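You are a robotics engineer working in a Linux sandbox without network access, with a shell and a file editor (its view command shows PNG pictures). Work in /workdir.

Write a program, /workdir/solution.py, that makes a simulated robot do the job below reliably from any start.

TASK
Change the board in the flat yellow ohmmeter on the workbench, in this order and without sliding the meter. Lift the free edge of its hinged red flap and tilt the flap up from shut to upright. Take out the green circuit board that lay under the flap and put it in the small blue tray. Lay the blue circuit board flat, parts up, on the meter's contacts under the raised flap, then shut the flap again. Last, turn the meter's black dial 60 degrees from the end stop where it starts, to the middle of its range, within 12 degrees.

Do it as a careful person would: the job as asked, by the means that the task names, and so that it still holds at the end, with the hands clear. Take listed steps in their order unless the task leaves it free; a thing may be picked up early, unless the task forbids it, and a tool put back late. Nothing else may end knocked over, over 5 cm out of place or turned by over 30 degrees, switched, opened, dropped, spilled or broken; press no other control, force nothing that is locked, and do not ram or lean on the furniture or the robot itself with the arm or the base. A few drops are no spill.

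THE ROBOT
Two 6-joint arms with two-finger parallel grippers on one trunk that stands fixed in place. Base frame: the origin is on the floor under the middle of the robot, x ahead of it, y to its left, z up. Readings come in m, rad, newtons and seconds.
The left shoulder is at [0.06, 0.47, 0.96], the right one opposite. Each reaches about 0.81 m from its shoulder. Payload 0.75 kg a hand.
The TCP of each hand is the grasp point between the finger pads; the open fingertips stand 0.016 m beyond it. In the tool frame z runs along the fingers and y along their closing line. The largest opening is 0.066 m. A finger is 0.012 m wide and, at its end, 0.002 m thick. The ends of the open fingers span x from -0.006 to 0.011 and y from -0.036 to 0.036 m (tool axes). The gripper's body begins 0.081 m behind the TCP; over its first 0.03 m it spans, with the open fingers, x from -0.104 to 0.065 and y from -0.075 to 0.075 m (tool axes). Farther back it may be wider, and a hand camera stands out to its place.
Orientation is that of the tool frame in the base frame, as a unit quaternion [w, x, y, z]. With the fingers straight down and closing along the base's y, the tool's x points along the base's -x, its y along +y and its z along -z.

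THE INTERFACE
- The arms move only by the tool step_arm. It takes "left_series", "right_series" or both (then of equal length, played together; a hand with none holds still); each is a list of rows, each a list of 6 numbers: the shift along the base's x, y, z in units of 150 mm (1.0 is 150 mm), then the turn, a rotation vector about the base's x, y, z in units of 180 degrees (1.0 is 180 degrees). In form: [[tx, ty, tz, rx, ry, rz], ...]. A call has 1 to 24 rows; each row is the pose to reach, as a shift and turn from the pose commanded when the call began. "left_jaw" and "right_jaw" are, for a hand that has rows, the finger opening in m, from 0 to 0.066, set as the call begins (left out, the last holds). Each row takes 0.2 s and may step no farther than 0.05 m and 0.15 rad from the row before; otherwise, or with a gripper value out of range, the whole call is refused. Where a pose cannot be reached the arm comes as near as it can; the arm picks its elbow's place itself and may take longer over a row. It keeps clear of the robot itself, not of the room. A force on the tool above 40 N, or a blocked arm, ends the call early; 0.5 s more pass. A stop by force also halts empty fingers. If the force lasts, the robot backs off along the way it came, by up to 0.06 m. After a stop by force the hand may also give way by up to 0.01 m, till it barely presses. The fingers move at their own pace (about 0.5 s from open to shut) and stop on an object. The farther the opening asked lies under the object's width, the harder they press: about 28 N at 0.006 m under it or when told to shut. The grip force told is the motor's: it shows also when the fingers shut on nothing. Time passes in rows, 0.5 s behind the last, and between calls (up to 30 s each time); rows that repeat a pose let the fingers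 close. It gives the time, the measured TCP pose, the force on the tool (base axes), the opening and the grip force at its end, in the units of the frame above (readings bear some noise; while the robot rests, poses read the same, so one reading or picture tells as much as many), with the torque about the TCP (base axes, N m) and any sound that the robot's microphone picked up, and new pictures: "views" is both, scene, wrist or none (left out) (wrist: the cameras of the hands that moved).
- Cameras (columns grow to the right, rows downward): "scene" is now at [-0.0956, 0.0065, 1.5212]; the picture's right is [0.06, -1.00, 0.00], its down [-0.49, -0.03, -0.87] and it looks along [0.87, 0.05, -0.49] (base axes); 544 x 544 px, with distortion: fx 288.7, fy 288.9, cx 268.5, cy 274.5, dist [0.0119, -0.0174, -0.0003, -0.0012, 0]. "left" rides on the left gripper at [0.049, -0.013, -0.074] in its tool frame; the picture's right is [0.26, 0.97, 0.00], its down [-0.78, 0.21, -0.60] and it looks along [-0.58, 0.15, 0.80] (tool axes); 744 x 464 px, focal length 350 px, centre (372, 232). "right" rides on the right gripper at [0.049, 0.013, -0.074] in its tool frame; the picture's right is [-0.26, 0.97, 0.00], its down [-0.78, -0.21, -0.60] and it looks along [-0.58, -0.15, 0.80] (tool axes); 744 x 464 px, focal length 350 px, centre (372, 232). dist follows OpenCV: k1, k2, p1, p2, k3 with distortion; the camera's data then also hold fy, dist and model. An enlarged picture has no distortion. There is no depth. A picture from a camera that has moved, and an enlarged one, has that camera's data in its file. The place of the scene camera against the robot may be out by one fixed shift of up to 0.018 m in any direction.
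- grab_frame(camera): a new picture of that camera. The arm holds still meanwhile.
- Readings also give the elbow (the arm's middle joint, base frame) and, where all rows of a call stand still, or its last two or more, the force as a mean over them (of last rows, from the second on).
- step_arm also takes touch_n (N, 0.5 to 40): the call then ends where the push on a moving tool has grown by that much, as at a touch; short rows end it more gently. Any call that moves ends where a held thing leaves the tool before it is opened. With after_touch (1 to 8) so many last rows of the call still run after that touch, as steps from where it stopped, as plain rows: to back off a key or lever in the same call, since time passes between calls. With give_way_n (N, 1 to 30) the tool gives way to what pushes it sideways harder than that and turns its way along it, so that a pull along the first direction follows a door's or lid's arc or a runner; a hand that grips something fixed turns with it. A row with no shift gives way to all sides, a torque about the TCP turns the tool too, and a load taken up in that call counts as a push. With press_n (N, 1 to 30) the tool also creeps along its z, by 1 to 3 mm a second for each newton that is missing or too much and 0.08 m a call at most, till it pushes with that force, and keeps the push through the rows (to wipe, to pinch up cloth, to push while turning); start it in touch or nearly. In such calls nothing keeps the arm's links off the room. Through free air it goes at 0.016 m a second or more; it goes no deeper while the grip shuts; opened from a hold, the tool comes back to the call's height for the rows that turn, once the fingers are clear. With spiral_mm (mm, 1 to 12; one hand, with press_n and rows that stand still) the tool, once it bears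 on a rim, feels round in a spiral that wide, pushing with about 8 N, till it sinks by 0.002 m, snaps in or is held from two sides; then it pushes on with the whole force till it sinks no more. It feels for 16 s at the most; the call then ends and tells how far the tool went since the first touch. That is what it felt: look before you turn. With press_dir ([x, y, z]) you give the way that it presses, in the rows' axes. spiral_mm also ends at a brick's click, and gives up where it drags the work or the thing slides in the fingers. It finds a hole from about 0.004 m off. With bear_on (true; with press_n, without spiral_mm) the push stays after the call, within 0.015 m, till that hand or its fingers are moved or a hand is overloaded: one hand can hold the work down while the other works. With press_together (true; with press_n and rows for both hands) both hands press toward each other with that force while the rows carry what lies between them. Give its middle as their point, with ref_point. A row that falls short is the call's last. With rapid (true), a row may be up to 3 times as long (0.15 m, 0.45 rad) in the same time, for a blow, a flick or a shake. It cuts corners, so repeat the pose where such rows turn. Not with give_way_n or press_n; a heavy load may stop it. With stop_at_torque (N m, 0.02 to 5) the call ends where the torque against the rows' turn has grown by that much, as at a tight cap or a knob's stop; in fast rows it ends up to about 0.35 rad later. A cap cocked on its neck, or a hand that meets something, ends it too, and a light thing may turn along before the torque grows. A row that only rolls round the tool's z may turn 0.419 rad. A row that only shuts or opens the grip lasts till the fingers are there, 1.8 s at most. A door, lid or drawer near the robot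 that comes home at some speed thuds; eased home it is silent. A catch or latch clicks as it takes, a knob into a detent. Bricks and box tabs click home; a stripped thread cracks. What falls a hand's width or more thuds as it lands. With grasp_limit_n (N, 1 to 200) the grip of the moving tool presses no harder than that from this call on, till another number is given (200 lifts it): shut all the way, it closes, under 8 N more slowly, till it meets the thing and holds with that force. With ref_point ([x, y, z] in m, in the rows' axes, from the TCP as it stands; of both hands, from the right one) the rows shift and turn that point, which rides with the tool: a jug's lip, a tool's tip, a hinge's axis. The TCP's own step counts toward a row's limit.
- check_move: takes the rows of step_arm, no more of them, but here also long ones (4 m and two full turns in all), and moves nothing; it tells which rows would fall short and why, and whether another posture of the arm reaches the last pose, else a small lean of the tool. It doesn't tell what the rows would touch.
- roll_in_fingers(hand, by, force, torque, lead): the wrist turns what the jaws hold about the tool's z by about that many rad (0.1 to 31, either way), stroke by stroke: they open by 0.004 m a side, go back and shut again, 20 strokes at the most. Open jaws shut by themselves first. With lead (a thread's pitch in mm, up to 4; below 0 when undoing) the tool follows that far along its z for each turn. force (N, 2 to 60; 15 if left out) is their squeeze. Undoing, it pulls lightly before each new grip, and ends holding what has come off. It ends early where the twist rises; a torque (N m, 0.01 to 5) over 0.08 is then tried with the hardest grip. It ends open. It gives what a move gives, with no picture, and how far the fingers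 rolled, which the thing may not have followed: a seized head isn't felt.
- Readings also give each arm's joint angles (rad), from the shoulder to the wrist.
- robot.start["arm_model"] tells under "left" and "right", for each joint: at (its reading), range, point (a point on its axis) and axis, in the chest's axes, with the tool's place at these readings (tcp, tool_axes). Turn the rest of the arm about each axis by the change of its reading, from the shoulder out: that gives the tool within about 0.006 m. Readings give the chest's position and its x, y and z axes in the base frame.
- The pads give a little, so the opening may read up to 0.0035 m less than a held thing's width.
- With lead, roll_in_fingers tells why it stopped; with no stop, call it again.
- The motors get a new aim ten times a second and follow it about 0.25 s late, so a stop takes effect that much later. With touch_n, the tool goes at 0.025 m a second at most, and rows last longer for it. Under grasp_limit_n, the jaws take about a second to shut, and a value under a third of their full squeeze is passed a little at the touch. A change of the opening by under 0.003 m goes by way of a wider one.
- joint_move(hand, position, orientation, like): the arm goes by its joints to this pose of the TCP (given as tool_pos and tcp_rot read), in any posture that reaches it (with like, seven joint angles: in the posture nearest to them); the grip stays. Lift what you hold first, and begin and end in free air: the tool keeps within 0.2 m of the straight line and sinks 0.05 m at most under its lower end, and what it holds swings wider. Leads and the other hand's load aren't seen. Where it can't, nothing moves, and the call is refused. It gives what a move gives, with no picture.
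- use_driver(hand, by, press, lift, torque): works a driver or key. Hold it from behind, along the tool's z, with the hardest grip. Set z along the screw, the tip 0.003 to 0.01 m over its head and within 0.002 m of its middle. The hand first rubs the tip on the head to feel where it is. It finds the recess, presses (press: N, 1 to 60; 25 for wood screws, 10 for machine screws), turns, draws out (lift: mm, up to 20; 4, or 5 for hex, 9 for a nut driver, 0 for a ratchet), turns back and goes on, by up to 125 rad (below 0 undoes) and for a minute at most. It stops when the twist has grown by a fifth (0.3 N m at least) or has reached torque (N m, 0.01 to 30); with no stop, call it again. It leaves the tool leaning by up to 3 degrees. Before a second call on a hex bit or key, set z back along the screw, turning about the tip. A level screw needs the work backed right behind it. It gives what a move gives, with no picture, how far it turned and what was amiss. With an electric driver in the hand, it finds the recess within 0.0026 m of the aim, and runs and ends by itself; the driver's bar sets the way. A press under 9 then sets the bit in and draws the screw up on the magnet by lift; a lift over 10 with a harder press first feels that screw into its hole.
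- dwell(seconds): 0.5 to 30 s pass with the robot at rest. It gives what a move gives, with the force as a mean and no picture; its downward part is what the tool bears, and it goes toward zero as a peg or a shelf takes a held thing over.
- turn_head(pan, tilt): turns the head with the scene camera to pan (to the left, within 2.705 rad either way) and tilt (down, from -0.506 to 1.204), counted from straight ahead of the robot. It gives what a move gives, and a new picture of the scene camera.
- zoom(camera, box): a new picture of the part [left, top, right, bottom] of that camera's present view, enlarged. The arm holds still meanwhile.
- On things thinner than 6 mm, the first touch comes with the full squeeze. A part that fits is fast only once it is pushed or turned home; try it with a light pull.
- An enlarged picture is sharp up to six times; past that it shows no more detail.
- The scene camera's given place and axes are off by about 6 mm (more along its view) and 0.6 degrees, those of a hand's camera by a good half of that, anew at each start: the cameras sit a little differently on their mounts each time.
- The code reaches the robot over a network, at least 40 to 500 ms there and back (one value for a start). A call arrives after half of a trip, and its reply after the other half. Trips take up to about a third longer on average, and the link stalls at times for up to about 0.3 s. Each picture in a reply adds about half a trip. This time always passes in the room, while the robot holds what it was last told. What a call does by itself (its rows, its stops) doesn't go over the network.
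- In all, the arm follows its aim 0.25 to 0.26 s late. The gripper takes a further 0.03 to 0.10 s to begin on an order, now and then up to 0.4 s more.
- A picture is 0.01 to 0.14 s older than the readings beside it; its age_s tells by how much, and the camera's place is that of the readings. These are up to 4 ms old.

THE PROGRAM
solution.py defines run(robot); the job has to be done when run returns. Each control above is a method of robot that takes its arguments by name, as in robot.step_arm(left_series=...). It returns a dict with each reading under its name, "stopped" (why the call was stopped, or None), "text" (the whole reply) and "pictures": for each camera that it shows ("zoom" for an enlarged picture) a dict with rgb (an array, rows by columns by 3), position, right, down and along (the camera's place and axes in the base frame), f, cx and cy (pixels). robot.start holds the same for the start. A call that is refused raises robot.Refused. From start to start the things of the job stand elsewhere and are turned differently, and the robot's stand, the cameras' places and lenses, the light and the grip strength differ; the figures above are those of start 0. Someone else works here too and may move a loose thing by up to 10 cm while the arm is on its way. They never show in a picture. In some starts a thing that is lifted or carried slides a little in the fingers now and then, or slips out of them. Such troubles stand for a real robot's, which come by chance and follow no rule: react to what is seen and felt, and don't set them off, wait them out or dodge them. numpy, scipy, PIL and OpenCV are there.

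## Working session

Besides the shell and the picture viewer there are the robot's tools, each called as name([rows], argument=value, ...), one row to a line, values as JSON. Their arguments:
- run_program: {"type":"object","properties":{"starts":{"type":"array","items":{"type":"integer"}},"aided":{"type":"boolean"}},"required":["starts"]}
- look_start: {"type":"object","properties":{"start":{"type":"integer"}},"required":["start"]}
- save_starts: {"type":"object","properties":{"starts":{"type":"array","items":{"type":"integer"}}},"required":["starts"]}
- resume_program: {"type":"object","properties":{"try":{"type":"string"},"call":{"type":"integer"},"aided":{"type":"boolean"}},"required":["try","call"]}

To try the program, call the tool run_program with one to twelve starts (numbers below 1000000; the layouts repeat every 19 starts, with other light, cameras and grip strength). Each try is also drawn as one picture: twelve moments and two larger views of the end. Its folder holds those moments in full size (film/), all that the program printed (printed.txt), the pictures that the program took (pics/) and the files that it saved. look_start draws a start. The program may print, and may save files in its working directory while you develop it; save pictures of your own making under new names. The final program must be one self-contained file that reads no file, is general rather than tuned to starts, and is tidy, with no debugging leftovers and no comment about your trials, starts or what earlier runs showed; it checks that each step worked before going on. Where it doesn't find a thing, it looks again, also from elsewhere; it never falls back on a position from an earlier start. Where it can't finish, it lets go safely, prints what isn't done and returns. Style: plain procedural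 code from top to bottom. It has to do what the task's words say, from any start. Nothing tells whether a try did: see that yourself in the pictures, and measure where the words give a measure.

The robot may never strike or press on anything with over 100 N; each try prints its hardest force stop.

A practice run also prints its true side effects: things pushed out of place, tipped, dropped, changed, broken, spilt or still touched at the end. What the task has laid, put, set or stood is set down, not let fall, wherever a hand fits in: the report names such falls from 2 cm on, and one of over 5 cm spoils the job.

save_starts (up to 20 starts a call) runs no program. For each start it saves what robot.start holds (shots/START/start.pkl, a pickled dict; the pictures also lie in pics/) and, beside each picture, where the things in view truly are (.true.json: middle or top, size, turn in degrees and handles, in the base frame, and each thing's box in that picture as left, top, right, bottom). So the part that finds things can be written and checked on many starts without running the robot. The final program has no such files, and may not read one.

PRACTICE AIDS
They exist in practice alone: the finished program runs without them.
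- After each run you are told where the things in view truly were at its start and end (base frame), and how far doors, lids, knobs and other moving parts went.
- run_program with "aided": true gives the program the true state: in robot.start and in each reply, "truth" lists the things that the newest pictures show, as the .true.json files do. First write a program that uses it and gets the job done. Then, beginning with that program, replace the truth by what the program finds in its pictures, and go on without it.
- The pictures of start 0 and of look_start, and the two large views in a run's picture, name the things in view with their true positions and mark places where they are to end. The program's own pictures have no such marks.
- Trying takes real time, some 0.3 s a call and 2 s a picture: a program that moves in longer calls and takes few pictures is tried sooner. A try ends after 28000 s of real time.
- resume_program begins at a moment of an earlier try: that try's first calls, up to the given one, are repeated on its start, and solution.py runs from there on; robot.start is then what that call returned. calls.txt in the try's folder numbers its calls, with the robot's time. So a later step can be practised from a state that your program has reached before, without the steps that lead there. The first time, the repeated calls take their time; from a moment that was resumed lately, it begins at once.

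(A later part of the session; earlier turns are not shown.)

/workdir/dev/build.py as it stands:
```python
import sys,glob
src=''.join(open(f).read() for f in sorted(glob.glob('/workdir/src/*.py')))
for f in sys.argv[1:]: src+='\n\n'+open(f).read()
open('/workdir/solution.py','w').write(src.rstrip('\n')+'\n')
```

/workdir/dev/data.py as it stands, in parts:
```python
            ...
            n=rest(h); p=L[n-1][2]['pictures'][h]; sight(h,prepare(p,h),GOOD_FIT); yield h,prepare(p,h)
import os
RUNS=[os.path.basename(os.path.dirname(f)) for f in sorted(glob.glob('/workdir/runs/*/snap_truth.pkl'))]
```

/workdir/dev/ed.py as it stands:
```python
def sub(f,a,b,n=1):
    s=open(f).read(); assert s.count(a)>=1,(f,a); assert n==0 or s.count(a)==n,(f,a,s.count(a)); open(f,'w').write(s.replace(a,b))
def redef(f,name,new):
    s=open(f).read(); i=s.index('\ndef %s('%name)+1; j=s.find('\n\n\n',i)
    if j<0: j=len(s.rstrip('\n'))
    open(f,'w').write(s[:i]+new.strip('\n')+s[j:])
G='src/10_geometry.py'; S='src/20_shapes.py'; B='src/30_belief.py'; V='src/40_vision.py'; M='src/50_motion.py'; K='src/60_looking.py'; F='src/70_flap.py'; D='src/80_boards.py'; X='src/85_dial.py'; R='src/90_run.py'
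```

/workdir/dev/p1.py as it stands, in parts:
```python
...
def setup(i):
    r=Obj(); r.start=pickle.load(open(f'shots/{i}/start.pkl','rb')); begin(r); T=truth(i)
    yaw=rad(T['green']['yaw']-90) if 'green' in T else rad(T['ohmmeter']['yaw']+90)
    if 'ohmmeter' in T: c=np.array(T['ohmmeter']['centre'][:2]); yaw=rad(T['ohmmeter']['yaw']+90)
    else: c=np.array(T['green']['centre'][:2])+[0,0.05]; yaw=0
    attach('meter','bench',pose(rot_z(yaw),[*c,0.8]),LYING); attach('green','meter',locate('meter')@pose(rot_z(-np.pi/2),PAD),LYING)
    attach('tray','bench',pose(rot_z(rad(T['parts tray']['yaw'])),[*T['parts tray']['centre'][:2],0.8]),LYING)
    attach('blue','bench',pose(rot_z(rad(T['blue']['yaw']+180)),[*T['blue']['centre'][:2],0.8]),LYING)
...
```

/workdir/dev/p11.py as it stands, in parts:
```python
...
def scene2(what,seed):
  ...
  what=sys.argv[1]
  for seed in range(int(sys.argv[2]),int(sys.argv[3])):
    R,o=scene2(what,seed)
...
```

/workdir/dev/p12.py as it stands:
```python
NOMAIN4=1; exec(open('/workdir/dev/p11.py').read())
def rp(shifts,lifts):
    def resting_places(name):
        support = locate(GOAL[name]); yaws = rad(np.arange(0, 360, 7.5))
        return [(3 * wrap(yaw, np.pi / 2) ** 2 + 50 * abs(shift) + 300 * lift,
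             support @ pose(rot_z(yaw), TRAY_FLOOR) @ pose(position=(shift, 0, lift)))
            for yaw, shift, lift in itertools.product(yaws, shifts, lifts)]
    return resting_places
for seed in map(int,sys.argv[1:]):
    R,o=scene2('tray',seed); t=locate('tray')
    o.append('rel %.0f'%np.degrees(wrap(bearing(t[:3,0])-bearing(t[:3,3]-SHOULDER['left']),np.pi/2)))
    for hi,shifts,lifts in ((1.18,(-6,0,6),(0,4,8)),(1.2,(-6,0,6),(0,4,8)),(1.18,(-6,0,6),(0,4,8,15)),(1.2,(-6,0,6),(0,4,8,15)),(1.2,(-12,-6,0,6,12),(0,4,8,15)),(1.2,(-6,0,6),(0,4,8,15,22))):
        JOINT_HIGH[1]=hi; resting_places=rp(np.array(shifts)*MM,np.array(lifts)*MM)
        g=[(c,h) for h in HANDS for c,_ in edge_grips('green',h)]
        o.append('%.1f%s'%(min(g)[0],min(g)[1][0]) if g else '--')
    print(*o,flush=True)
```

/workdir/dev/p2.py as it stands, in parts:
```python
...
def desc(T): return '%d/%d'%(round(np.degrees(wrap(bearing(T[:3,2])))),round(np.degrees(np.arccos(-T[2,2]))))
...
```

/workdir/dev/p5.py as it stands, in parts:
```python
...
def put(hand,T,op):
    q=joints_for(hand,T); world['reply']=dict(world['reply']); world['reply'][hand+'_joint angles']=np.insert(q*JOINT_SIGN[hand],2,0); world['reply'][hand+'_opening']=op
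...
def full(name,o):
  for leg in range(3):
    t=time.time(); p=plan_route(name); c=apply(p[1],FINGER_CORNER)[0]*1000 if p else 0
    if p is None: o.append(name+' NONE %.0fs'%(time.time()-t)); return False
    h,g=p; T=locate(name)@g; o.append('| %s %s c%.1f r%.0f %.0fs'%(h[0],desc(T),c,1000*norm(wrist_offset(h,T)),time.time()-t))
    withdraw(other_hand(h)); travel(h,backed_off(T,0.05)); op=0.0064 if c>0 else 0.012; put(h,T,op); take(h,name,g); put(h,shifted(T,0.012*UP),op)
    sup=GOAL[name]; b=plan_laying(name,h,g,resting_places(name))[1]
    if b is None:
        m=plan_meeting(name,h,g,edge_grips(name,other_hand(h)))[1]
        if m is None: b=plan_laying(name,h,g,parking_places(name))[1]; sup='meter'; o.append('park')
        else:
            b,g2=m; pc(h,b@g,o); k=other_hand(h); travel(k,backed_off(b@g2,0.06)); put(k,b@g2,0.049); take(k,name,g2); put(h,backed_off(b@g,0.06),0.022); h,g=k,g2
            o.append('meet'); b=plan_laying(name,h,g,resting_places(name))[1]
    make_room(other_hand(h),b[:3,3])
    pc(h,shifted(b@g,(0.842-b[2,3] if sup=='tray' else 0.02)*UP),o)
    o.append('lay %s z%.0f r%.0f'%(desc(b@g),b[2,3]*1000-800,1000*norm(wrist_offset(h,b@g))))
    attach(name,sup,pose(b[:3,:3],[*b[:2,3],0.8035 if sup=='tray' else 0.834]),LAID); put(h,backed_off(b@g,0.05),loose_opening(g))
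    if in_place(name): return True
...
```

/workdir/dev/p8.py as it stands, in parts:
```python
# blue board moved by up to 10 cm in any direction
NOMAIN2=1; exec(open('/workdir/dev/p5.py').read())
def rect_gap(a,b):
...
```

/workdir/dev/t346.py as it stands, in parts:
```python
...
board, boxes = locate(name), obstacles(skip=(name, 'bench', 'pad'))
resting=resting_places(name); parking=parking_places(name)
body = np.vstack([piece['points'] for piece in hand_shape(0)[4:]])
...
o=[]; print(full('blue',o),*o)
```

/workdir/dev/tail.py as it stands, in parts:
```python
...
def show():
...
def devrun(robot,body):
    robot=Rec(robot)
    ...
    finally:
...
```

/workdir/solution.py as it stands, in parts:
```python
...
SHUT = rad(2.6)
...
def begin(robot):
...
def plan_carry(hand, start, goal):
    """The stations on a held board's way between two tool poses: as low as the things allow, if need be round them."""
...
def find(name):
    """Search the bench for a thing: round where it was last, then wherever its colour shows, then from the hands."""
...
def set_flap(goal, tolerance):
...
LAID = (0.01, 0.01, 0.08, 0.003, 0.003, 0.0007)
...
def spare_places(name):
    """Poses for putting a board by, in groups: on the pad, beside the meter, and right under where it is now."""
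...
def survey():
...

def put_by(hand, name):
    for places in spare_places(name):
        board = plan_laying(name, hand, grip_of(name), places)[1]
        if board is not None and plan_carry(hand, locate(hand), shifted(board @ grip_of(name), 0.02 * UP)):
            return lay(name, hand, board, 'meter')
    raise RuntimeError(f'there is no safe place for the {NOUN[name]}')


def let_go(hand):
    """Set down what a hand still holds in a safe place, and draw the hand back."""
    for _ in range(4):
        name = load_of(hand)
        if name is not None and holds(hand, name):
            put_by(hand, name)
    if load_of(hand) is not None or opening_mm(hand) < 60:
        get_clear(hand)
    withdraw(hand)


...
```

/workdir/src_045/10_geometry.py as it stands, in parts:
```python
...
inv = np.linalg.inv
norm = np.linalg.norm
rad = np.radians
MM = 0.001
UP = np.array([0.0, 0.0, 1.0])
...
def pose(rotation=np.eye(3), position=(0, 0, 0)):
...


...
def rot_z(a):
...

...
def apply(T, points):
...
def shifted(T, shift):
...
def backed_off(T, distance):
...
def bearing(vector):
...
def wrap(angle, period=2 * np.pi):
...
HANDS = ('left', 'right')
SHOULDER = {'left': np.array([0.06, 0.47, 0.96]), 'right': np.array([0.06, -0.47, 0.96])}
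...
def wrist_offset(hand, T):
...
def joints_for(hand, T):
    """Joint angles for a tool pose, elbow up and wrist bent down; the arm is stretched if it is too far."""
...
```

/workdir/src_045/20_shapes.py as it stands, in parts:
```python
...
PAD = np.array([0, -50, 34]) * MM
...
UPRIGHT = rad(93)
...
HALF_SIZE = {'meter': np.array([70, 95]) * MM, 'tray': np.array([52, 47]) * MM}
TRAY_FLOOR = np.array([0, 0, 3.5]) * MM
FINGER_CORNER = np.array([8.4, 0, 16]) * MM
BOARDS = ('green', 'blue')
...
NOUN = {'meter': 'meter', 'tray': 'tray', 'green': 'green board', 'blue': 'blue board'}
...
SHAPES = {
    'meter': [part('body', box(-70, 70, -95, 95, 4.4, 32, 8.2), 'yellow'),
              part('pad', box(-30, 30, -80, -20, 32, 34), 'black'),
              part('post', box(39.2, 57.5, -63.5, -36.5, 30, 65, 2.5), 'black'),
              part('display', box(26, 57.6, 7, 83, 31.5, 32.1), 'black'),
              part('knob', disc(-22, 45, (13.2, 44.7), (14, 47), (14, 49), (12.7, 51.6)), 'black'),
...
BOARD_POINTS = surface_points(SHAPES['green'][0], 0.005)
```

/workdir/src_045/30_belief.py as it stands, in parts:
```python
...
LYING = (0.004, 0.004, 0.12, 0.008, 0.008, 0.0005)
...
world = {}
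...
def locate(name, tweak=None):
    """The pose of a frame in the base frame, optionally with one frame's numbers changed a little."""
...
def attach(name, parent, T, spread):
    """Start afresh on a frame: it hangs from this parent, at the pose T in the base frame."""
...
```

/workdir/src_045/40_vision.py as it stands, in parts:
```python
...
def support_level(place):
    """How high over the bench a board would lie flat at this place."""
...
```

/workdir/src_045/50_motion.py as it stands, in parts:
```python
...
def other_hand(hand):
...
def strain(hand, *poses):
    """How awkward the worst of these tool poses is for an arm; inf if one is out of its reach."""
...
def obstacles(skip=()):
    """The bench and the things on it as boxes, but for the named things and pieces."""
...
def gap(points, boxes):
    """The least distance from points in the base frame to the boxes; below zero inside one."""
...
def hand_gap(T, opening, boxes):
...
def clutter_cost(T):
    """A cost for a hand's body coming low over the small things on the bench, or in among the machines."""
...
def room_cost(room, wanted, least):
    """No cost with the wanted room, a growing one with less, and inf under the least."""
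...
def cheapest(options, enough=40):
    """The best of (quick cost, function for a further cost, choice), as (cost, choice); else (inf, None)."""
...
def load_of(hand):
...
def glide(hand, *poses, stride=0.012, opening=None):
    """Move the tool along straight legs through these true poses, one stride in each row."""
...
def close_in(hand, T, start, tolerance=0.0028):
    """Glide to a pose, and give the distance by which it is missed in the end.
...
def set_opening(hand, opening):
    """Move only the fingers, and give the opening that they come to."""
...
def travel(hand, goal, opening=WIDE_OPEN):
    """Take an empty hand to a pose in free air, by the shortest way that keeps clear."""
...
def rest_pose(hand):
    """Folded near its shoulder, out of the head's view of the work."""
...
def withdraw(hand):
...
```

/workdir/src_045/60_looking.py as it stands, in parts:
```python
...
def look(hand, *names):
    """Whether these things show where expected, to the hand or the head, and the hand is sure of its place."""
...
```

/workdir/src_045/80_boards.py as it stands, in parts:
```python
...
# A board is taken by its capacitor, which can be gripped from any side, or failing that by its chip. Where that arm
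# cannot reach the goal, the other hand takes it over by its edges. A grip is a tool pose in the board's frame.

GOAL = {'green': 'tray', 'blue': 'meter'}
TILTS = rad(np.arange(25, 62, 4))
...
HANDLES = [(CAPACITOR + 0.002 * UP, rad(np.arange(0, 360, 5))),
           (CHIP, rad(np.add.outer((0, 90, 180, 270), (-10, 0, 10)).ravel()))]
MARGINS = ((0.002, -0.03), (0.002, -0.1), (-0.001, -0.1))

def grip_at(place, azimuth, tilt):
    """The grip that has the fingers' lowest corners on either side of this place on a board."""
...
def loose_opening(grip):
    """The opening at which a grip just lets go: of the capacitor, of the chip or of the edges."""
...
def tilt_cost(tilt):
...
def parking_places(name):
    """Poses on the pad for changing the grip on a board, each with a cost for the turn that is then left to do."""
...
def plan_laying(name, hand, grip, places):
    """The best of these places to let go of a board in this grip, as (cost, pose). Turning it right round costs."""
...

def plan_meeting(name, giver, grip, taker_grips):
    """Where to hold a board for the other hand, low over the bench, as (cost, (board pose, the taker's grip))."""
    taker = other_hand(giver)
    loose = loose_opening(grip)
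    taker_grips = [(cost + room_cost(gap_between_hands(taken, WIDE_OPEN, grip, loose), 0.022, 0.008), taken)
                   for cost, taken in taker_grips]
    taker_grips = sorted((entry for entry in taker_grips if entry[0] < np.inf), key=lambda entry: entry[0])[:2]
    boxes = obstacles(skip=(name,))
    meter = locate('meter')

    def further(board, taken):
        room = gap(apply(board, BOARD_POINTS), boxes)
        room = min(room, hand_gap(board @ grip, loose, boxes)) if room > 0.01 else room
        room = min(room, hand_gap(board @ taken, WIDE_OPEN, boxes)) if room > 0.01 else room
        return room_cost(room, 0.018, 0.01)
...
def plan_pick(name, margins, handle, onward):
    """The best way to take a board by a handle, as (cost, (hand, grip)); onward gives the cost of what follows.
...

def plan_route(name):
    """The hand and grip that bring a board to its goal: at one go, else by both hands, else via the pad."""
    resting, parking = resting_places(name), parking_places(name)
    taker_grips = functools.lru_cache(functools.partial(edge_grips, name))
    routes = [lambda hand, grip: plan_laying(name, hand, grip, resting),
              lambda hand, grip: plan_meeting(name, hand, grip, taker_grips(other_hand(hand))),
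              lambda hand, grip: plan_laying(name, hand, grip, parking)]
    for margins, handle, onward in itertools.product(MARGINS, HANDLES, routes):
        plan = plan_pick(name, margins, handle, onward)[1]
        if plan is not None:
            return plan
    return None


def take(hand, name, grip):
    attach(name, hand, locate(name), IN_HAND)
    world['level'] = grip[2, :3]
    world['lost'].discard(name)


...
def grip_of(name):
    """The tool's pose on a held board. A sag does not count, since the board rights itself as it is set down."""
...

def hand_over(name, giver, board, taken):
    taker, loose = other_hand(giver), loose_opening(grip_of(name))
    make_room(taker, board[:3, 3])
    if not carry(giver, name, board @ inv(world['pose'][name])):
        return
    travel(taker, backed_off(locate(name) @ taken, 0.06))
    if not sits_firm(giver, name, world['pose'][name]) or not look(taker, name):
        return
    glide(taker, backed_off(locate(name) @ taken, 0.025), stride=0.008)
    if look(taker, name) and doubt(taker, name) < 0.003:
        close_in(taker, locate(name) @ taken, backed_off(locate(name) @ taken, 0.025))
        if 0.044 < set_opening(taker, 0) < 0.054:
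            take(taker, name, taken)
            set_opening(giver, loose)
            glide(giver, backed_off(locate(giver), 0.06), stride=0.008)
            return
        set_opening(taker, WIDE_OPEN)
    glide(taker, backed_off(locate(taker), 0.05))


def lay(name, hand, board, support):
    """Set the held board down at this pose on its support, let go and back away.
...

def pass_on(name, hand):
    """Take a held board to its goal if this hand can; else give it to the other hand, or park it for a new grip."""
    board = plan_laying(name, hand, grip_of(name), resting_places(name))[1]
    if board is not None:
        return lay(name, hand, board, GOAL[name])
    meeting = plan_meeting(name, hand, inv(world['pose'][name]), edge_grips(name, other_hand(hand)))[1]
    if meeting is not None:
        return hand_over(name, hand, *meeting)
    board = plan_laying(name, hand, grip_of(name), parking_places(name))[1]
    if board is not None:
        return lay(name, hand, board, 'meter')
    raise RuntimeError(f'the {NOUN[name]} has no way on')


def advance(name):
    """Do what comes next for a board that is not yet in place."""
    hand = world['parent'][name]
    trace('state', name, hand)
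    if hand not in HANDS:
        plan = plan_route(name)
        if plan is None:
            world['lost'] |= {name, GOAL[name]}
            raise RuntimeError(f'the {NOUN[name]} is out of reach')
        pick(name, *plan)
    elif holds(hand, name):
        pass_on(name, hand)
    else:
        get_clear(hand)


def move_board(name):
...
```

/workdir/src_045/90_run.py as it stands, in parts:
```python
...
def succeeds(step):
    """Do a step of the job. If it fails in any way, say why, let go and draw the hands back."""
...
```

```bash
cd /workdir && python3 - <<'E'
exec(open('dev/ed.py').read())
sub(D,'''# cannot reach the goal, the other hand takes it over by its edges. A grip is a tool pose in the board's frame.
''','''# cannot reach the goal, the other hand takes it over by its edges. A board that lies too far off for any grip is
# first drawn nearer with the fingertips. A grip is a tool pose in the board's frame.
''')
sub(D,'''MARGINS = (''','''BARE_SPOTS = np.array([[27, -17, 1.6], [-27, 17, 1.6], [0, -17, 1.6], [0, 17, 1.6]]) * MM
MARGINS = (''')
redef(D,'resting_places','''
def resting_places(name):
    """The poses that a board may be let go in, each with a cost for being askew, off centre or not quite down.

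    The greater heights over the tray's floor come in only where the tray stands too far off to reach down into.
    """
    support = locate(GOAL[name])
    if name == 'blue':
        return [(0, support @ pose(rot_z(yaw), PAD)) for yaw in rad([-90, 90])]
    places = []
    for lifts in ((0, 0.004, 0.008), (0.014,), (0.022,)):
        for yaw, shift, lift in itertools.product(rad(np.arange(0, 360, 7.5)), (-0.006, 0, 0.006), lifts):
            board = pose(rot_z(yaw), TRAY_FLOOR) @ pose(position=(shift, 0, lift))
            if (np.abs(apply(board, SHAPES[name][0]['points'])[:, :2]) < HALF_SIZE['tray'] - 0.003).all():
                places.append((3 * wrap(yaw, np.pi / 2) ** 2 + 50 * abs(shift) + 300 * lift, support @ board))
        if any(any(edge_grips(name, places, hand)) for hand in HANDS):
            break
    return places
''')
redef(D,'edge_grips','''
def edge_grips(name, places, hand):
    """Yield the edge grips in which a hand can take a board to one of these places, each with its cost."""
    for tilt, azimuth in itertools.product(TILTS, (0, np.pi)):
        grip = grip_at((-0.016 * np.cos(azimuth), 0, -0.0035), azimuth, tilt)
        cost = tilt_cost(tilt) + plan_laying(name, hand, grip, places)[0]
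        if cost < np.inf:
            yield cost, grip
''')
sub(D,"functools.lru_cache(functools.partial(edge_grips, name))","functools.lru_cache(lambda hand: list(edge_grips(name, resting, hand)))")
sub(D,'''    board = plan_laying(name, hand, grip_of(name), resting_places(name))[1]
''','''    resting = resting_places(name)
    board = plan_laying(name, hand, grip_of(name), resting)[1]
''')
sub(D,"edge_grips(name, other_hand(hand)))[1]","edge_grips(name, resting, other_hand(hand)))[1]")
sub(D,'''def take(hand, name, grip):''','''def plan_drawing(name):
    """How shut fingertips on a bare spot of a board can draw it nearer, as (hand, their pose on it, shift)."""
    board, boxes = locate(name), obstacles(skip=(name, 'bench'))

    def further(T, shift):
        room = min(hand_gap(T, 0, boxes), hand_gap(shifted(T, shift), 0, boxes),
                   gap(apply(shifted(board, shift), BOARD_POINTS + 0.012 * UP), boxes))
        return room_cost(room, 0.015, 0.003) + clutter_cost(T)

    options = []
    for hand, place, tilt, turn, veer in itertools.product(
            HANDS, BARE_SPOTS, TILTS, rad([0, -6, 6, -12, 12]), rad([0, -20, 20, -40, 40])):
        outward = bearing(apply(board, place) - SHOULDER[hand])
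        touch = grip_at(place, outward + turn - bearing(board[:3, 0]), tilt)
        T, shift = board @ touch, -0.05 * rot_z(outward + veer)[:, 0]
        cost = strain(hand, T, backed_off(T, 0.05), shifted(T, shift)) + tilt_cost(tilt) + abs(veer)
        options.append((cost, functools.partial(further, T, shift), (hand, touch, shift)))
    return cheapest(options)[1]


def take(hand, name, grip):''')
redef(D,'pick','''
def approach(name, hand, grip, opening):
    """Bring a hand to just short of a pose on a board, and say whether the board is still there."""
    world['lost'].add(name)
    withdraw(other_hand(hand))
    travel(hand, backed_off(locate(name) @ grip, 0.05))
    if look(hand, name):
        glide(hand, backed_off(locate(name) @ grip, 0.015), opening=opening)
        if look(hand, name):
            return True
        glide(hand, backed_off(locate(hand), 0.05))
    return False


def draw_nearer(name, hand, touch, shift):
    if approach(name, hand, touch, 0.004):
        T = locate(name) @ touch
        glide(hand, T, shifted(T, -0.006 * UP), shifted(T, shift - 0.006 * UP), stride=0.004)
        attach(name, 'bench', shifted(locate(name), shift), LYING)
        glide(hand, shifted(locate(hand), 0.03 * UP))


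def pick(name, hand, grip):
    if approach(name, hand, grip, loose_opening(grip)):
        close_in(hand, locate(name) @ grip, backed_off(locate(name) @ grip, 0.015))
        if 0.003 < set_opening(hand, 0) < 0.016:
            take(hand, name, grip)
            glide(hand, shifted(locate(hand), 0.012 * UP), stride=0.004)
        else:
            set_opening(hand, loose_opening(grip))
            glide(hand, backed_off(locate(hand), 0.05))


def fetch(name):
    plan = plan_route(name)
    if plan is not None:
        return pick(name, *plan)
    plan = plan_drawing(name) if support_level(locate(name)[:3, 3]) == 0 else None
    if plan is not None:
        return draw_nearer(name, *plan)
    world['lost'] |= {name, GOAL[name]}
    raise RuntimeError(f'the {NOUN[name]} is out of reach')
''')
sub(D,'''        plan = plan_route(name)
        if plan is None:
            world['lost'] |= {name, GOAL[name]}
            raise RuntimeError(f'the {NOUN[name]} is out of reach')
        pick(name, *plan)
''','''        fetch(name)
''')
s=open('dev/p5.py').read()
s=s.replace("edge_grips(name,other_hand(h))","edge_grips(name,resting_places(name),other_hand(h))")
s=s.replace("""    if p is None: o.append(name+' NONE""","""    d=plan_drawing(name) if p is None else None
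    if d:
        h,g,sh=d; T=locate(name)@g; o.append('| DRAW %s %s r%.0f q%.2f %s %.0fs'%(h[0],desc(T),1000*norm(wrist_offset(h,T)),joints_for(h,T)[1],np.round(sh[:2]*1000),time.time()-t))
        travel(h,backed_off(T,0.05)); attach(name,'bench',shifted(locate(name),sh),LYING); put(h,shifted(T,sh+0.03*UP),0.004); continue
    if p is None: o.append(name+' NONE""")
open('dev/p5.py','w').write(s)
s=open('dev/p11.py').read()
s=s.replace("range(int(sys.argv[2]),int(sys.argv[3]))","map(int,sys.argv[2:])").replace("R<0.715","R<float(os.environ.get('RMIN',0.715))")
open('dev/p11.py','w').write('import os\n'+s)
E
(timeout 550 python3 dev/p11.py blue 2 3 4 82 98 116 118 136 139 167 > /tmp/a2.txt 2>&1; python3 dev/t346.py | tail -n 1 >> /tmp/a2.txt) & timeout 550 python3 dev/p11.py tray 0 9 13 18 34 53 73 74 93 110 113 119 130 133 138 150 170 > /tmp/b2.txt 2>&1; wait; cat /tmp/a2.txt /tmp/b2.txt | cut -c1-200
```

```text
2(2) BAD [ 763 -122] R784 blue NONE 1s
3(3) OK [ 778 -205] R765 | DRAW r 34/53 r588 q1.17 [-46. -19.] 1s | r 11/49 c25.0 r588 0s park c3 h74 g8 z-27/-27 1s lay 90/49 z34 r573 | r 0/33 c25.0 r562 0s c2 h76 g14 z110/109 0s lay 20/33 z34 r542
4(4) OK [ 771 -176] R769 | DRAW r 15/49 r587 q1.14 [-47. -18.] 1s | r 13/45 c25.0 r576 0s c3 h75 g14 z-7/-7 0s lay 15/45 z34 r558
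82(6) OK [ 779 -234] R756 | DRAW r 6/45 r583 q1.10 [-48. -15.] 1s | r 32/45 c25.0 r573 0s c3 h75 g14 z-27/-27 0s lay 60/45 z34 r530
98(3) BAD [ 727 -167] R732 blue NONE 2s
116(2) BAD [740 -83] R782 blue NONE 1s
118(4) OK [ 788 -191] R780 | DRAW r 8/53 r589 q1.18 [-47. -17.] 1s | r 15/45 c25.0 r582 0s c3 h75 g14 z-28/-28 0s lay 25/45 z34 r550
136(3) OK [ 762 -199] R753 | DRAW r 26/49 r587 q1.14 [-38. -32.] 1s | r 39/49 c25.0 r587 0s c3 h74 g14 z-22/-22 0s lay -35/49 z34 r589
139(6) OK [ 773 -189] R766 | DRAW r 21/45 r588 q1.13 [-47. -18.] 1s | r 30/45 c25.0 r583 0s c3 h75 g20 z-23/-20 1s lay 60/45 z34 r530
167(15) OK [ 787 -213] R771 | DRAW r 24/49 r592 q1.18 [-48. -15.] 1s | r 15/45 c-25.1 r583 1s c3 h73 g14 z-24/-24 1s lay 10/45 z34 r481
True | DRAW r 25/49 r589 q1.16 [-45. -21.] 1s | r 15/45 c25.0 r577 0s c3 h75 g14 z-0/-0 0s lay 25/45 z34 r550
0(0) OK [751 149] R762 | r 20/33 c25.0 r561 4s c2 h92 g19 z110/110 0s meet c2 h83 g15 z127/-16 0s lay -33/49 z21 r591
9(9) OK [691  98] R733 | r 20/37 c25.0 r519 5s c2 h91 g17 z110/110 0s meet c2 h83 g18 z131/23 0s lay -53/49 z21 r577
13(13) OK [676  44] R749 | r 45/37 c25.0 r545 4s c2 h97 g17 z110/110 1s meet c2 h63 g17 z118/59 0s lay -11/53 z21 r586
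18(18) OK [770 234] R749 | r 20/37 c25.0 r563 3s c2 h98 g16 z110/110 0s meet c2 h64 g17 z134/1 0s lay -34/49 z21 r584
34(15) OK [771 151] R779 | r 40/37 c25.0 r503 4s c2 h97 g18 z110/110 0s meet c2 h54 g13 z85/-41 0s lay -12/57 z29 r586
53(15) OK [763 155] R770 | r 40/37 c25.0 r503 4s c2 h97 g18 z110/110 0s meet c2 h62 g21 z85/-33 0s lay -11/57 z29 r579
73(16) OK [676  80] R729 | r 20/37 c25.0 r518 5s c2 h91 g17 z110/110 0s meet c2 h83 g18 z131/35 0s lay -60/49 z21 r581
74(17) OK [746 115] R773 | r 20/37 c25.0 r534 4s c2 h91 g15 z110/110 0s meet c2 h82 g15 z111/-24 0s lay -17/57 z29 r584
93(17) OK [736 106] R768 | r 15/41 c25.0 r525 4s c2 h91 g13 z110/109 0s meet c2 h83 g15 z109/-13 0s lay -15/53 z21 r590
110(15) OK [746 117] R771 | r 40/37 c25.0 r503 4s c2 h97 g18 z110/110 0s meet c2 h54 g13 z85/-23 0s lay -14/57 z29 r586
113(18) OK [737 210] R725 | r 55/45 c25.0 r563 4s c2 h97 g15 z110/110 0s meet c2 h65 g16 z136/29 0s lay 6/45 z21 r585
119(5) OK [729 166] R735 | r 20/37 c25.0 r556 4s c2 h76 g17 z110/110 0s meet c2 h84 g17 z123/-2 0s lay 3/49 z21 r586
130(16) OK [690  90] R736 | r 50/37 c25.0 r527 5s c2 h97 g15 z110/110 0s meet c2 h63 g18 z96/14 0s lay -60/53 z21 r582
133(0) OK [736 128] R757 | r 20/33 c25.0 r561 3s c2 h92 g19 z110/110 0s meet c2 h83 g15 z127/-1 0s lay -39/49 z21 r589
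138(5) OK [732 155] R742 | r 20/37 c25.0 r556 4s c2 h76 g17 z110/110 0s meet c2 h84 g16 z123/-7 0s lay -7/49 z21 r580
150(17) OK [755 116] R780 | r 20/37 c25.0 r534 4s c2 h91 g15 z110/110 0s meet c2 h82 g15 z111/-30 0s lay -19/57 z29 r591
170(18) OK [708  90] R751 | r 15/41 c25.0 r552 3s c2 h95 g17 z110/110 0s meet c2 h80 g16 z131/57 0s lay -53/53 z21 r587
```

```bash
cd /workdir && python3 - <<'E'
exec(open('dev/ed.py').read())
redef(D,'resting_places','''
def resting_places(name):
    """The poses that a board may be let go in, each with a cost for being askew, off centre or not quite down.

    They come in groups, the lowest first; the higher ones are for a tray too far off for a hand to get down into.
    """
    support = locate(GOAL[name])
    if name == 'blue':
        return [[(0, support @ pose(rot_z(yaw), PAD)) for yaw in rad([-90, 90])]]
    groups = []
    for lifts in ((0, 0.004, 0.008), (0.014,), (0.022,)):
        groups.append([])
        for yaw, shift, lift in itertools.product(rad(np.arange(0, 360, 7.5)), (-0.006, 0, 0.006), lifts):
            board = pose(rot_z(yaw), TRAY_FLOOR) @ pose(position=(shift, 0, lift))
            if (np.abs(apply(board, SHAPES[name][0]['points'])[:, :2]) < HALF_SIZE['tray'] - 0.003).all():
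                groups[-1].append((3 * wrap(yaw, np.pi / 2) ** 2 + 50 * abs(shift) + 300 * lift, support @ board))
    return groups
''')
redef(D,'edge_grips','''
def edge_grips(name, places, hand):
    """The edge grips in which a hand can take a board to one of these places, with their costs."""
    grips = [(tilt_cost(tilt), grip_at((-0.016 * np.cos(azimuth), 0, -0.0035), azimuth, tilt))
             for azimuth in (0, np.pi) for tilt in TILTS]
    grips = [(cost + plan_laying(name, hand, grip, places)[0], grip) for cost, grip in grips]
    return [(cost, grip) for cost, grip in grips if cost < np.inf]
''')
sub(D,"def plan_meeting(name, giver, grip, taker_grips):","def plan_meeting(name, giver, grip, grips_for):")
sub(D,"                   for cost, taken in taker_grips]\n","                   for cost, taken in grips_for(taker)]\n")
redef(D,'plan_route','''
def plan_route(name):
    """The hand and grip that bring a board to its goal: at one go, else by both hands, else via the pad."""
    routes = []
    for places in resting_places(name):
        grips_for = functools.lru_cache(functools.partial(edge_grips, name, places))
        routes.append(functools.partial(plan_laying, name, places=places))
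        routes.append(functools.partial(plan_meeting, name, grips_for=grips_for))
    routes.append(functools.partial(plan_laying, name, places=parking_places(name)))
    for margins, handle, onward in itertools.product(MARGINS, HANDLES, routes):
        plan = plan_pick(name, margins, handle, onward)[1]
        if plan is not None:
            return plan
    return None
''')
redef(D,'pass_on','''
def pass_on(name, hand):
    """Take a held board to its goal if this hand can; else give it to the other hand, or park it for a new grip."""
    for places in resting_places(name):
        board = plan_laying(name, hand, grip_of(name), places)[1]
        if board is not None:
            return lay(name, hand, board, GOAL[name])
        meeting = plan_meeting(name, hand, inv(world['pose'][name]), functools.partial(edge_grips, name, places))[1]
        if meeting is not None:
            return hand_over(name, hand, *meeting)
    board = plan_laying(name, hand, grip_of(name), parking_places(name))[1]
    if board is not None:
        return lay(name, hand, board, 'meter')
    raise RuntimeError(f'the {NOUN[name]} has no way on')
''')
sub(D,'''    """How shut fingertips on a bare spot of a board can draw it nearer, as (hand, their pose on it, shift)."""
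    board, boxes = locate(name), obstacles(skip=(name, 'bench'))
''','''    """How fingertips on a bare spot can draw a board from the back of the bench, as (hand, their pose on it, shift)."""
    board, boxes = locate(name), obstacles(skip=(name, 'bench'))
    if apply(inv(locate('meter')), board[:3, 3])[0] < HALF_SIZE['meter'][0]:
        return None
''')
sub(D,"plan_drawing(name) if support_level(locate(name)[:3, 3]) == 0 else None","plan_drawing(name)")
E
cat > dev/q1.py <<'E'
# real control flow with stubbed motion and vision. usage: q1.py none|tray|tray0|blue seeds..
import os
NOMAIN4=1; exec(open('/workdir/dev/p11.py').read())
O=[]; S={}
def set_opening(hand,opening):
    if opening==0: opening=0.049 if any(load_of(h) for h in HANDS) else 0.0064
    put(hand,locate(hand),opening); return opening
def look(hand,*names):
    if 'tray' in names and 'pending' in S: return False
    return True
holds=lambda hand,name: True
def find_lost():
    if 'tray' in world['lost'] and 'pending' in S: attach('tray','bench',S.pop('pending'),LYING); O.append('MOVED')
    world['lost'].clear()
def wrapf(n,d):
    f=globals()[n]
    def g(*a): O.append(d(*a)); return f(*a)
    globals()[n]=g
wrapf('pick',lambda n,h,g:'| pick %s %s c%.0f r%.0f'%(h[0],desc(locate(n)@g),apply(g,FINGER_CORNER)[0]*1000,1000*norm(wrist_offset(h,locate(n)@g))))
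wrapf('draw_nearer',lambda n,h,g,s:'| DRAW %s %s'%(h[0],desc(locate(n)@g)))
wrapf('hand_over',lambda *a:'meet')
wrapf('lay',lambda n,h,b,s:'lay %s %s z%.0f r%.0f'%(s,desc(b@grip_of(n)),b[2,3]*1000-800,1000*norm(wrist_offset(h,b@grip_of(n)))))
_print=print
def print(*a,**k): O.append('[%s]'%a[0])
what=sys.argv[1]
for seed in map(int,sys.argv[2:]):
    O.clear(); S.clear(); t=time.time()
    R,o=scene2('blue' if what=='blue' else 'tray',seed)
    if what!='none' and R<float(os.environ.get('RMIN',0)): continue
    if what in('tray','none'):
        T=locate('tray'); setup(seed%19); world['flap']=UPRIGHT
        for h in HANDS: put(h,rest_pose(h),0.066)
        if what=='tray': S['pending']=T
        else: o=o[:1]
    n=[0]; adv=advance
    def advance(name):
        n[0]+=1
        if n[0]>14: raise SystemExit
        return adv(name)
    try: ok=all(any(succeeds(lambda:move_board(name)) for _ in range(3)) for name in (BOARDS if what=='none' else ['blue' if what=='blue' else 'green']))
    except SystemExit: ok=False
    advance=adv
    _print(o[0],'OK' if ok else 'BAD',*o[1:],*O,'%.0fs'%(time.time()-t),flush=True)
E
(timeout 570 python3 dev/q1.py none $(seq 0 18) > /tmp/a2.txt 2>&1) & timeout 570 python3 dev/q1.py tray 0 9 13 18 34 53 73 74 93 110 113 119 130 133 138 150 170 > /tmp/b2.txt 2>&1; wait; python3 - <<'E'
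import re
old=[re.findall(r'-?\d+/\d+ [cz]',l) for l in open('/tmp/a1.txt').readlines()+open('/tmp/b1.txt').readlines()]
new=[re.findall(r'-?\d+/\d+ [cz]',l) for l in open('/tmp/a2.txt')]
print(len(new),'layouts; differing:',[(i,a,b) for i,(a,b) in enumerate(zip(old,new)) if a!=b])
E
grep -c OK /tmp/a2.txt; cut -c1-260 /tmp/b2.txt
```

```text
19 layouts; differing: [(0, ['20/33 c', '15/49 z', '39/41 c', '-5/41 z'], []), (1, ['35/33 c', '128/33 z', '48/33 c', '75/33 z'], []), (2, ['50/45 c', '-62/45 z', '71/45 c', '5/45 z'], []), (3, ['20/37 c', '-44/49 z', '43/49 c', '-35/49 z'], []), (4, ['70/49 c', '-18/37 z', '23/41 c', '30/41 z'], []), (5, ['20/37 c', '-76/49 z', '-18/37 c', '60/37 z'], []), (6, ['50/41 c', '-38/45 z', '25/33 c', '50/33 z'], []), (7, ['70/45 c', '0/41 z', '-47/37 c', '40/37 z'], []), (8, ['50/41 c', '-66/45 z', '88/33 c', '5/33 z'], []), (9, ['20/37 c', '9/49 z', '18/33 c', '-10/33 z'], []), (10, ['50/41 c', '-3/45 z', '19/33 c', '5/33 z'], []), (11, ['75/41 c', '-31/41 z', '23/33 c', '5/33 z'], []), (12, ['50/41 c', '-87/45 z', '13/33 c', '0/33 z'], []), (13, ['50/41 c', '-7/49 z', '-54/33 c', '35/33 z'], []), (14, ['20/37 c', '-87/49 z', '-40/33 c', '50/33 z'], []), (15, ['20/33 c', '6/49 z', '49/41 c', '45/41 z'], []), (16, ['20/37 c', '-70/49 z', '-20/41 c', '80/41 z'], []), (17, ['45/41 c', '0/45 z', '-12/33 c', '65/33 z'], []), (18, ['55/45 c', '-65/45 z', '33/37 c', '20/37 z'], [])]
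0
0(0) BAD [751 149] R762 [Trouble: trace() missing 4 required positional arguments: 'T', 'share', 'surprise', and 'step'.] [Trouble: trace() missing 4 required positional arguments: 'T', 'share', 'surprise', and 'step'.] [Trouble: trace() missing 4 required pos
9(9) BAD [691  98] R733 [Trouble: trace() missing 4 required positional arguments: 'T', 'share', 'surprise', and 'step'.] [Trouble: trace() missing 4 required positional arguments: 'T', 'share', 'surprise', and 'step'.] [Trouble: trace() missing 4 required pos
13(13) BAD [676  44] R749 [Trouble: trace() missing 4 required positional arguments: 'T', 'share', 'surprise', and 'step'.] [Trouble: trace() missing 4 required positional arguments: 'T', 'share', 'surprise', and 'step'.] [Trouble: trace() missing 4 required p
18(18) BAD [770 234] R749 [Trouble: trace() missing 4 required positional arguments: 'T', 'share', 'surprise', and 'step'.] [Trouble: trace() missing 4 required positional arguments: 'T', 'share', 'surprise', and 'step'.] [Trouble: trace() missing 4 required p
34(15) BAD [771 151] R779 [Trouble: trace() missing 4 required positional arguments: 'T', 'share', 'surprise', and 'step'.] [Trouble: trace() missing 4 required positional arguments: 'T', 'share', 'surprise', and 'step'.] [Trouble: trace() missing 4 required p
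53(15) BAD [763 155] R770 [Trouble: trace() missing 4 required positional arguments: 'T', 'share', 'surprise', and 'step'.] [Trouble: trace() missing 4 required positional arguments: 'T', 'share', 'surprise', and 'step'.] [Trouble: trace() missing 4 required p
73(16) BAD [676  80] R729 [Trouble: trace() missing 4 required positional arguments: 'T', 'share', 'surprise', and 'step'.] [Trouble: trace() missing 4 required positional arguments: 'T', 'share', 'surprise', and 'step'.] [Trouble: trace() missing 4 required p
74(17) BAD [746 115] R773 [Trouble: trace() missing 4 required positional arguments: 'T', 'share', 'surprise', and 'step'.] [Trouble: trace() missing 4 required positional arguments: 'T', 'share', 'surprise', and 'step'.] [Trouble: trace() missing 4 required p
93(17) BAD [736 106] R768 [Trouble: trace() missing 4 required positional arguments: 'T', 'share', 'surprise', and 'step'.] [Trouble: trace() missing 4 required positional arguments: 'T', 'share', 'surprise', and 'step'.] [Trouble: trace() missing 4 required p
110(15) BAD [746 117] R771 [Trouble: trace() missing 4 required positional arguments: 'T', 'share', 'surprise', and 'step'.] [Trouble: trace() missing 4 required positional arguments: 'T', 'share', 'surprise', and 'step'.] [Trouble: trace() missing 4 required 
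113(18) BAD [737 210] R725 [Trouble: trace() missing 4 required positional arguments: 'T', 'share', 'surprise', and 'step'.] [Trouble: trace() missing 4 required positional arguments: 'T', 'share', 'surprise', and 'step'.] [Trouble: trace() missing 4 required 
119(5) BAD [729 166] R735 [Trouble: trace() missing 4 required positional arguments: 'T', 'share', 'surprise', and 'step'.] [Trouble: trace() missing 4 required positional arguments: 'T', 'share', 'surprise', and 'step'.] [Trouble: trace() missing 4 required p
130(16) BAD [690  90] R736 [Trouble: trace() missing 4 required positional arguments: 'T', 'share', 'surprise', and 'step'.] [Trouble: trace() missing 4 required positional arguments: 'T', 'share', 'surprise', and 'step'.] [Trouble: trace() missing 4 required 
133(0) BAD [736 128] R757 [Trouble: trace() missing 4 required positional arguments: 'T', 'share', 'surprise', and 'step'.] [Trouble: trace() missing 4 required positional arguments: 'T', 'share', 'surprise', and 'step'.] [Trouble: trace() missing 4 required p
138(5) BAD [732 155] R742 [Trouble: trace() missing 4 required positional arguments: 'T', 'share', 'surprise', and 'step'.] [Trouble: trace() missing 4 required positional arguments: 'T', 'share', 'surprise', and 'step'.] [Trouble: trace() missing 4 required p
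150(17) BAD [755 116] R780 [Trouble: trace() missing 4 required positional arguments: 'T', 'share', 'surprise', and 'step'.] [Trouble: trace() missing 4 required positional arguments: 'T', 'share', 'surprise', and 'step'.] [Trouble: trace() missing 4 required 
170(18) BAD [708  90] R751 [Trouble: trace() missing 4 required positional arguments: 'T', 'share', 'surprise', and 'step'.] [Trouble: trace() missing 4 required positional arguments: 'T', 'share', 'surprise', and 'step'.] [Trouble: trace() missing 4 required 
```

```bash
cd /workdir && sed -i 's/^O=\[\]; S={}/O=[]; S={}; trace=lambda *a:0/' dev/q1.py && cat > dev/cmp.py <<'E'
import re
old=[re.findall(r'-?\d+/\d+ [cz]',l) for l in open('/tmp/a1.txt').readlines()+open('/tmp/b1.txt').readlines()]
new=[re.findall(r'-?\d+/\d+ [cz]',l) for l in open('/tmp/a2.txt')]
print(len(new),'layouts; differing:',[(i,a,b) for i,(a,b) in enumerate(zip(old,new)) if a!=b][:5])
E
(timeout 570 python3 dev/q1.py none $(seq 0 18) > /tmp/a2.txt 2>&1) & timeout 570 python3 dev/q1.py tray 0 9 13 18 34 53 73 74 93 110 113 119 130 133 138 150 170 > /tmp/b2.txt 2>&1; wait; python3 dev/cmp.py; grep -c OK /tmp/a2.txt; sed 's/| pick.*meet//; s/Trouble: the green board/T/g' /tmp/b2.txt | cut -c1-190
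```

```text
19 layouts; differing: [(0, ['20/33 c', '15/49 z', '39/41 c', '-5/41 z'], ['20/33 c']), (2, ['50/45 c', '-62/45 z', '71/45 c', '5/45 z'], ['50/45 c']), (3, ['20/37 c', '-44/49 z', '43/49 c', '-35/49 z'], ['20/37 c']), (4, ['70/49 c', '-18/37 z', '23/41 c', '30/41 z'], ['70/49 c']), (5, ['20/37 c', '-76/49 z', '-18/37 c', '60/37 z'], ['20/37 c'])]
1
0(0) BAD [751 149] R762  20s
9(9) BAD [691  98] R733  20s
13(13) BAD [676  44] R749  18s
18(18) BAD [770 234] R749  19s
34(15) BAD [771 151] R779  17s
53(15) BAD [763 155] R770  17s
73(16) BAD [676  80] R729  19s
74(17) BAD [746 115] R773  15s
93(17) BAD [736 106] R768  15s
110(15) BAD [746 117] R771  17s
113(18) BAD [737 210] R725  18s
119(5) BAD [729 166] R735  16s
130(16) BAD [690  90] R736  19s
133(0) BAD [736 128] R757  19s
138(5) BAD [732 155] R742  15s
150(17) BAD [755 116] R780  15s
170(18) BAD [708  90] R751  18s
```

```bash
cd /workdir && sed -i 's/trace=lambda \*a:0/trace=doubt=lambda *a:0/' dev/q1.py; (timeout 570 python3 dev/q1.py none $(seq 0 18) > /tmp/a2.txt 2>&1) & timeout 570 python3 dev/q1.py tray 0 9 13 18 34 53 73 74 93 110 113 119 130 133 138 150 170 > /tmp/b2.txt 2>&1; wait; python3 dev/cmp.py; grep -c OK /tmp/a2.txt; sed 's/| pick.*meet//; s/Trouble: the green board/T/g' /tmp/b2.txt | cut -c1-170
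```

```text
19 layouts; differing: []
19
0(0) OK [751 149] R762  lay tray 15/49 z15 r573 MOVED lay tray -33/49 z21 r591 6s
9(9) OK [691  98] R733  lay tray 9/49 z15 r546 MOVED lay tray -53/49 z21 r577 6s
13(13) OK [676  44] R749  lay tray -7/49 z15 r509 MOVED lay tray -26/49 z21 r578 5s
18(18) OK [770 234] R749  lay tray -65/45 z11 r577 MOVED lay tray -27/45 z21 r589 5s
34(15) OK [771 151] R779  lay tray 6/49 z15 r559 MOVED [T has no way on.] lay meter 0/49 z4 r549 | pick l 10/49 c-25 r571 lay tray -24/49 z18 r594 7s
53(15) OK [763 155] R770  lay tray 6/49 z15 r559 MOVED lay tray -18/49 z29 r592 5s
73(16) OK [676  80] R729  lay tray -70/49 z15 r547 MOVED lay tray -60/49 z21 r581 6s
74(17) OK [746 115] R773  lay tray 0/45 z11 r569 MOVED [T has no way on.] lay meter 0/45 z4 r538 | pick l 10/49 c-25 r554 lay tray -37/49 z26 r589 8s
93(17) OK [736 106] R768  lay tray 0/45 z11 r569 MOVED [T has no way on.] lay meter 0/45 z4 r538 | pick l -75/53 c25 r585 lay tray -15/53 z18 r593 6s
110(15) OK [746 117] R771  lay tray 6/49 z15 r559 MOVED lay tray -22/49 z29 r593 5s
113(18) OK [737 210] R725  lay tray -65/45 z11 r577 MOVED lay tray 6/45 z21 r585 5s
119(5) OK [729 166] R735  lay tray -76/49 z15 r555 MOVED lay tray 3/49 z21 r586 5s
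130(16) OK [690  90] R736  lay tray -70/49 z15 r547 MOVED lay tray -53/49 z21 r578 6s
133(0) OK [736 128] R757  lay tray 15/49 z15 r573 MOVED lay tray -39/49 z21 r589 6s
138(5) OK [732 155] R742  lay tray -76/49 z15 r555 MOVED lay tray -7/49 z21 r580 5s
150(17) OK [755 116] R780  lay tray 0/45 z11 r569 MOVED [T has no way on.] lay meter 0/45 z4 r538 | pick l 0/53 c-25 r526 lay tray -27/53 z26 r588 8s
170(18) OK [708  90] R751  lay tray -65/45 z11 r577 MOVED lay tray -38/45 z21 r591 5s
```

```bash
cd /workdir && python3 - <<'E'
exec(open('dev/ed.py').read())
s=open(R).read(); i=s.index('def put_by'); j=s.index('def let_go'); s=s[:i]+s[j:]; s=s.replace('put_by(hand, name)','put_by(name, hand)'); open(R,'w').write(s)
sub(D,'''def pass_on(name, hand):
    """Take a held board to its goal if this hand can; else give it to the other hand, or park it for a new grip."""
''','''def put_by(name, hand):
    for places in spare_places(name):
        board = plan_laying(name, hand, grip_of(name), places)[1]
        if board is not None and plan_carry(hand, locate(hand), shifted(board @ grip_of(name), 0.02 * UP)):
            return lay(name, hand, board, 'meter')
    raise RuntimeError(f'there is no safe place for the {NOUN[name]}')


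def pass_on(name, hand):
    """Take a held board to its goal if this hand can; else give it to the other hand, or put it by for a new grip."""
''')
sub(D,'''    board = plan_laying(name, hand, grip_of(name), parking_places(name))[1]
    if board is not None:
        return lay(name, hand, board, 'meter')
    raise RuntimeError(f'the {NOUN[name]} has no way on')
''','''    return put_by(name, hand)
''')
E
cat > dev/e346.py <<'E'
def body(robot):
    st=dict(robot.turn_head(pan=0.0,tilt=0.75)); st['pictures']=dict(st['pictures'])
    for h in HANDS: st['pictures'][h]=robot.grab_frame(camera=h)['pictures'][h]
    robot.start=st; begin(robot); world['flap']=UPRIGHT; world['flap shut']=False
    survey(); attach('green','tray',locate('tray')@pose(position=TRAY_FLOOR),LAID); find('green'); show()
    for step in (lambda:move_board('blue'),lambda:set_flap(0.0,SHUT)):
        print(succeeds(step)); show()
def run(robot): devrun(robot,body)
E
python3 dev/build.py dev/tail.py dev/e346.py
```

```text
(no output)
```

resume_program(try="046_start346", call=59)

```text
start 346: the program ran to its end; ended at 477 s after 226 calls; force stops 0; side effects: none; picture: runs/047_start346/film.png
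truly, at the start (base frame, m): ohmmeter clamp middle [0.6, -0.04, 0.871], turned to -0.0 degrees (shut 0.0, open 100.0); circuit board middle [0.608, -0.04, 0.84], turned 90.0 degrees; parts tray middle [0.686, 0.218, 0.812], turned 162.0 degrees; circuit board middle [0.7, -0.15, 0.806], turned 83.0 degrees; ohmmeter range dial middle [0.586, 0.055, 0.846], turned to -0.0 degrees (shut 0.0, open 120.0); battery middle [0.59, -0.21, 0.807], turned 180.0 degrees; ohmmeter middle [0.608, 0.01, 0.833], turned -90.0 degrees
truly, at the end (base frame, m): ohmmeter clamp middle [0.6, -0.04, 0.871], turned to -0.0 degrees (shut 0.0, open 100.0); circuit board middle [0.679, 0.222, 0.81], turned 73.0 degrees; parts tray middle [0.686, 0.218, 0.812], turned 162.0 degrees; circuit board middle [0.755, -0.134, 0.806], turned 82.0 degrees; ohmmeter contacts top [0.608, -0.04, 0.834], turned -90.0 degrees; ohmmeter range dial middle [0.586, 0.055, 0.846], turned to 0.0 degrees (shut 0.0, open 120.0); ohmmeter middle [0.608, 0.01, 0.833], turned -90.0 degrees; solder wire dispenser middle [0.848, -0.05, 0.806], turned -90.0 degrees; workshop bench third drawer middle [0.745, -0.24, 0.698], slid to 0.0 (shut 0.0, open 0.33); soldering station temperature dial middle [0.891, -0.158, 0.834], turned to 0.0 degrees (shut 0.0, open 180.0); iron rest middle [0.82, -0.32, 0.828], turned -90.0 degrees; soldering iron middle [0.867, -0.32, 0.849], turned -90.0 degrees; soldering station switch middle [0.895, -0.22, 0.835], turned to -0.0 degrees (shut 0.0, open 50.0); soldering iron cord middle [0.792, -0.379, 0.807]; pillar drill chuck guard middle [0.827, 0.176, 0.966], turned to 0.0 degrees (shut 0.0, open 120.0); hand brush middle [0.615, -0.53, 0.839], turned 93.0 degrees
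truly, parts that move: ohmmeter clamp turns from 0 (shut) to 100 (open) degrees: -0 at the start, -0 to 93.7 on the way, -0 at the end; ohmmeter range dial turns from 0 (shut) to 120 (open) degrees: -0 at the start, -0 to -0 on the way, 0 at the end; pillar drill chuck guard turns from 0 (shut) to 120 (open) degrees: 0 at the start, 0 to 0 on the way, 0 at the end; pillar drill chuck turns from 0 (shut) to 360 (open) degrees: 0 at the start, 0 to 0 on the way, 0 at the end; pillar drill quill slides from 0 (shut) to 60 (open) mm: -0 at the start, -0 to -0 on the way, -0 at the end; pillar drill feed lever turns from 0 (shut) to 90 (open) degrees: -0 at the start, -0 to -0 on the way, -0 at the end; soldering station temperature dial turns from 0 (shut) to 180 (open) degrees: 0 at the start, 0 to 0 on the way, 0 at the end; workshop bench third drawer slides from 0 (shut) to 330 (open) mm: 0 at the start, 0 to 0 on the way, 0 at the end
Trouble: the blue board does not get into place.
False
True
calls 226 cpu 31
```

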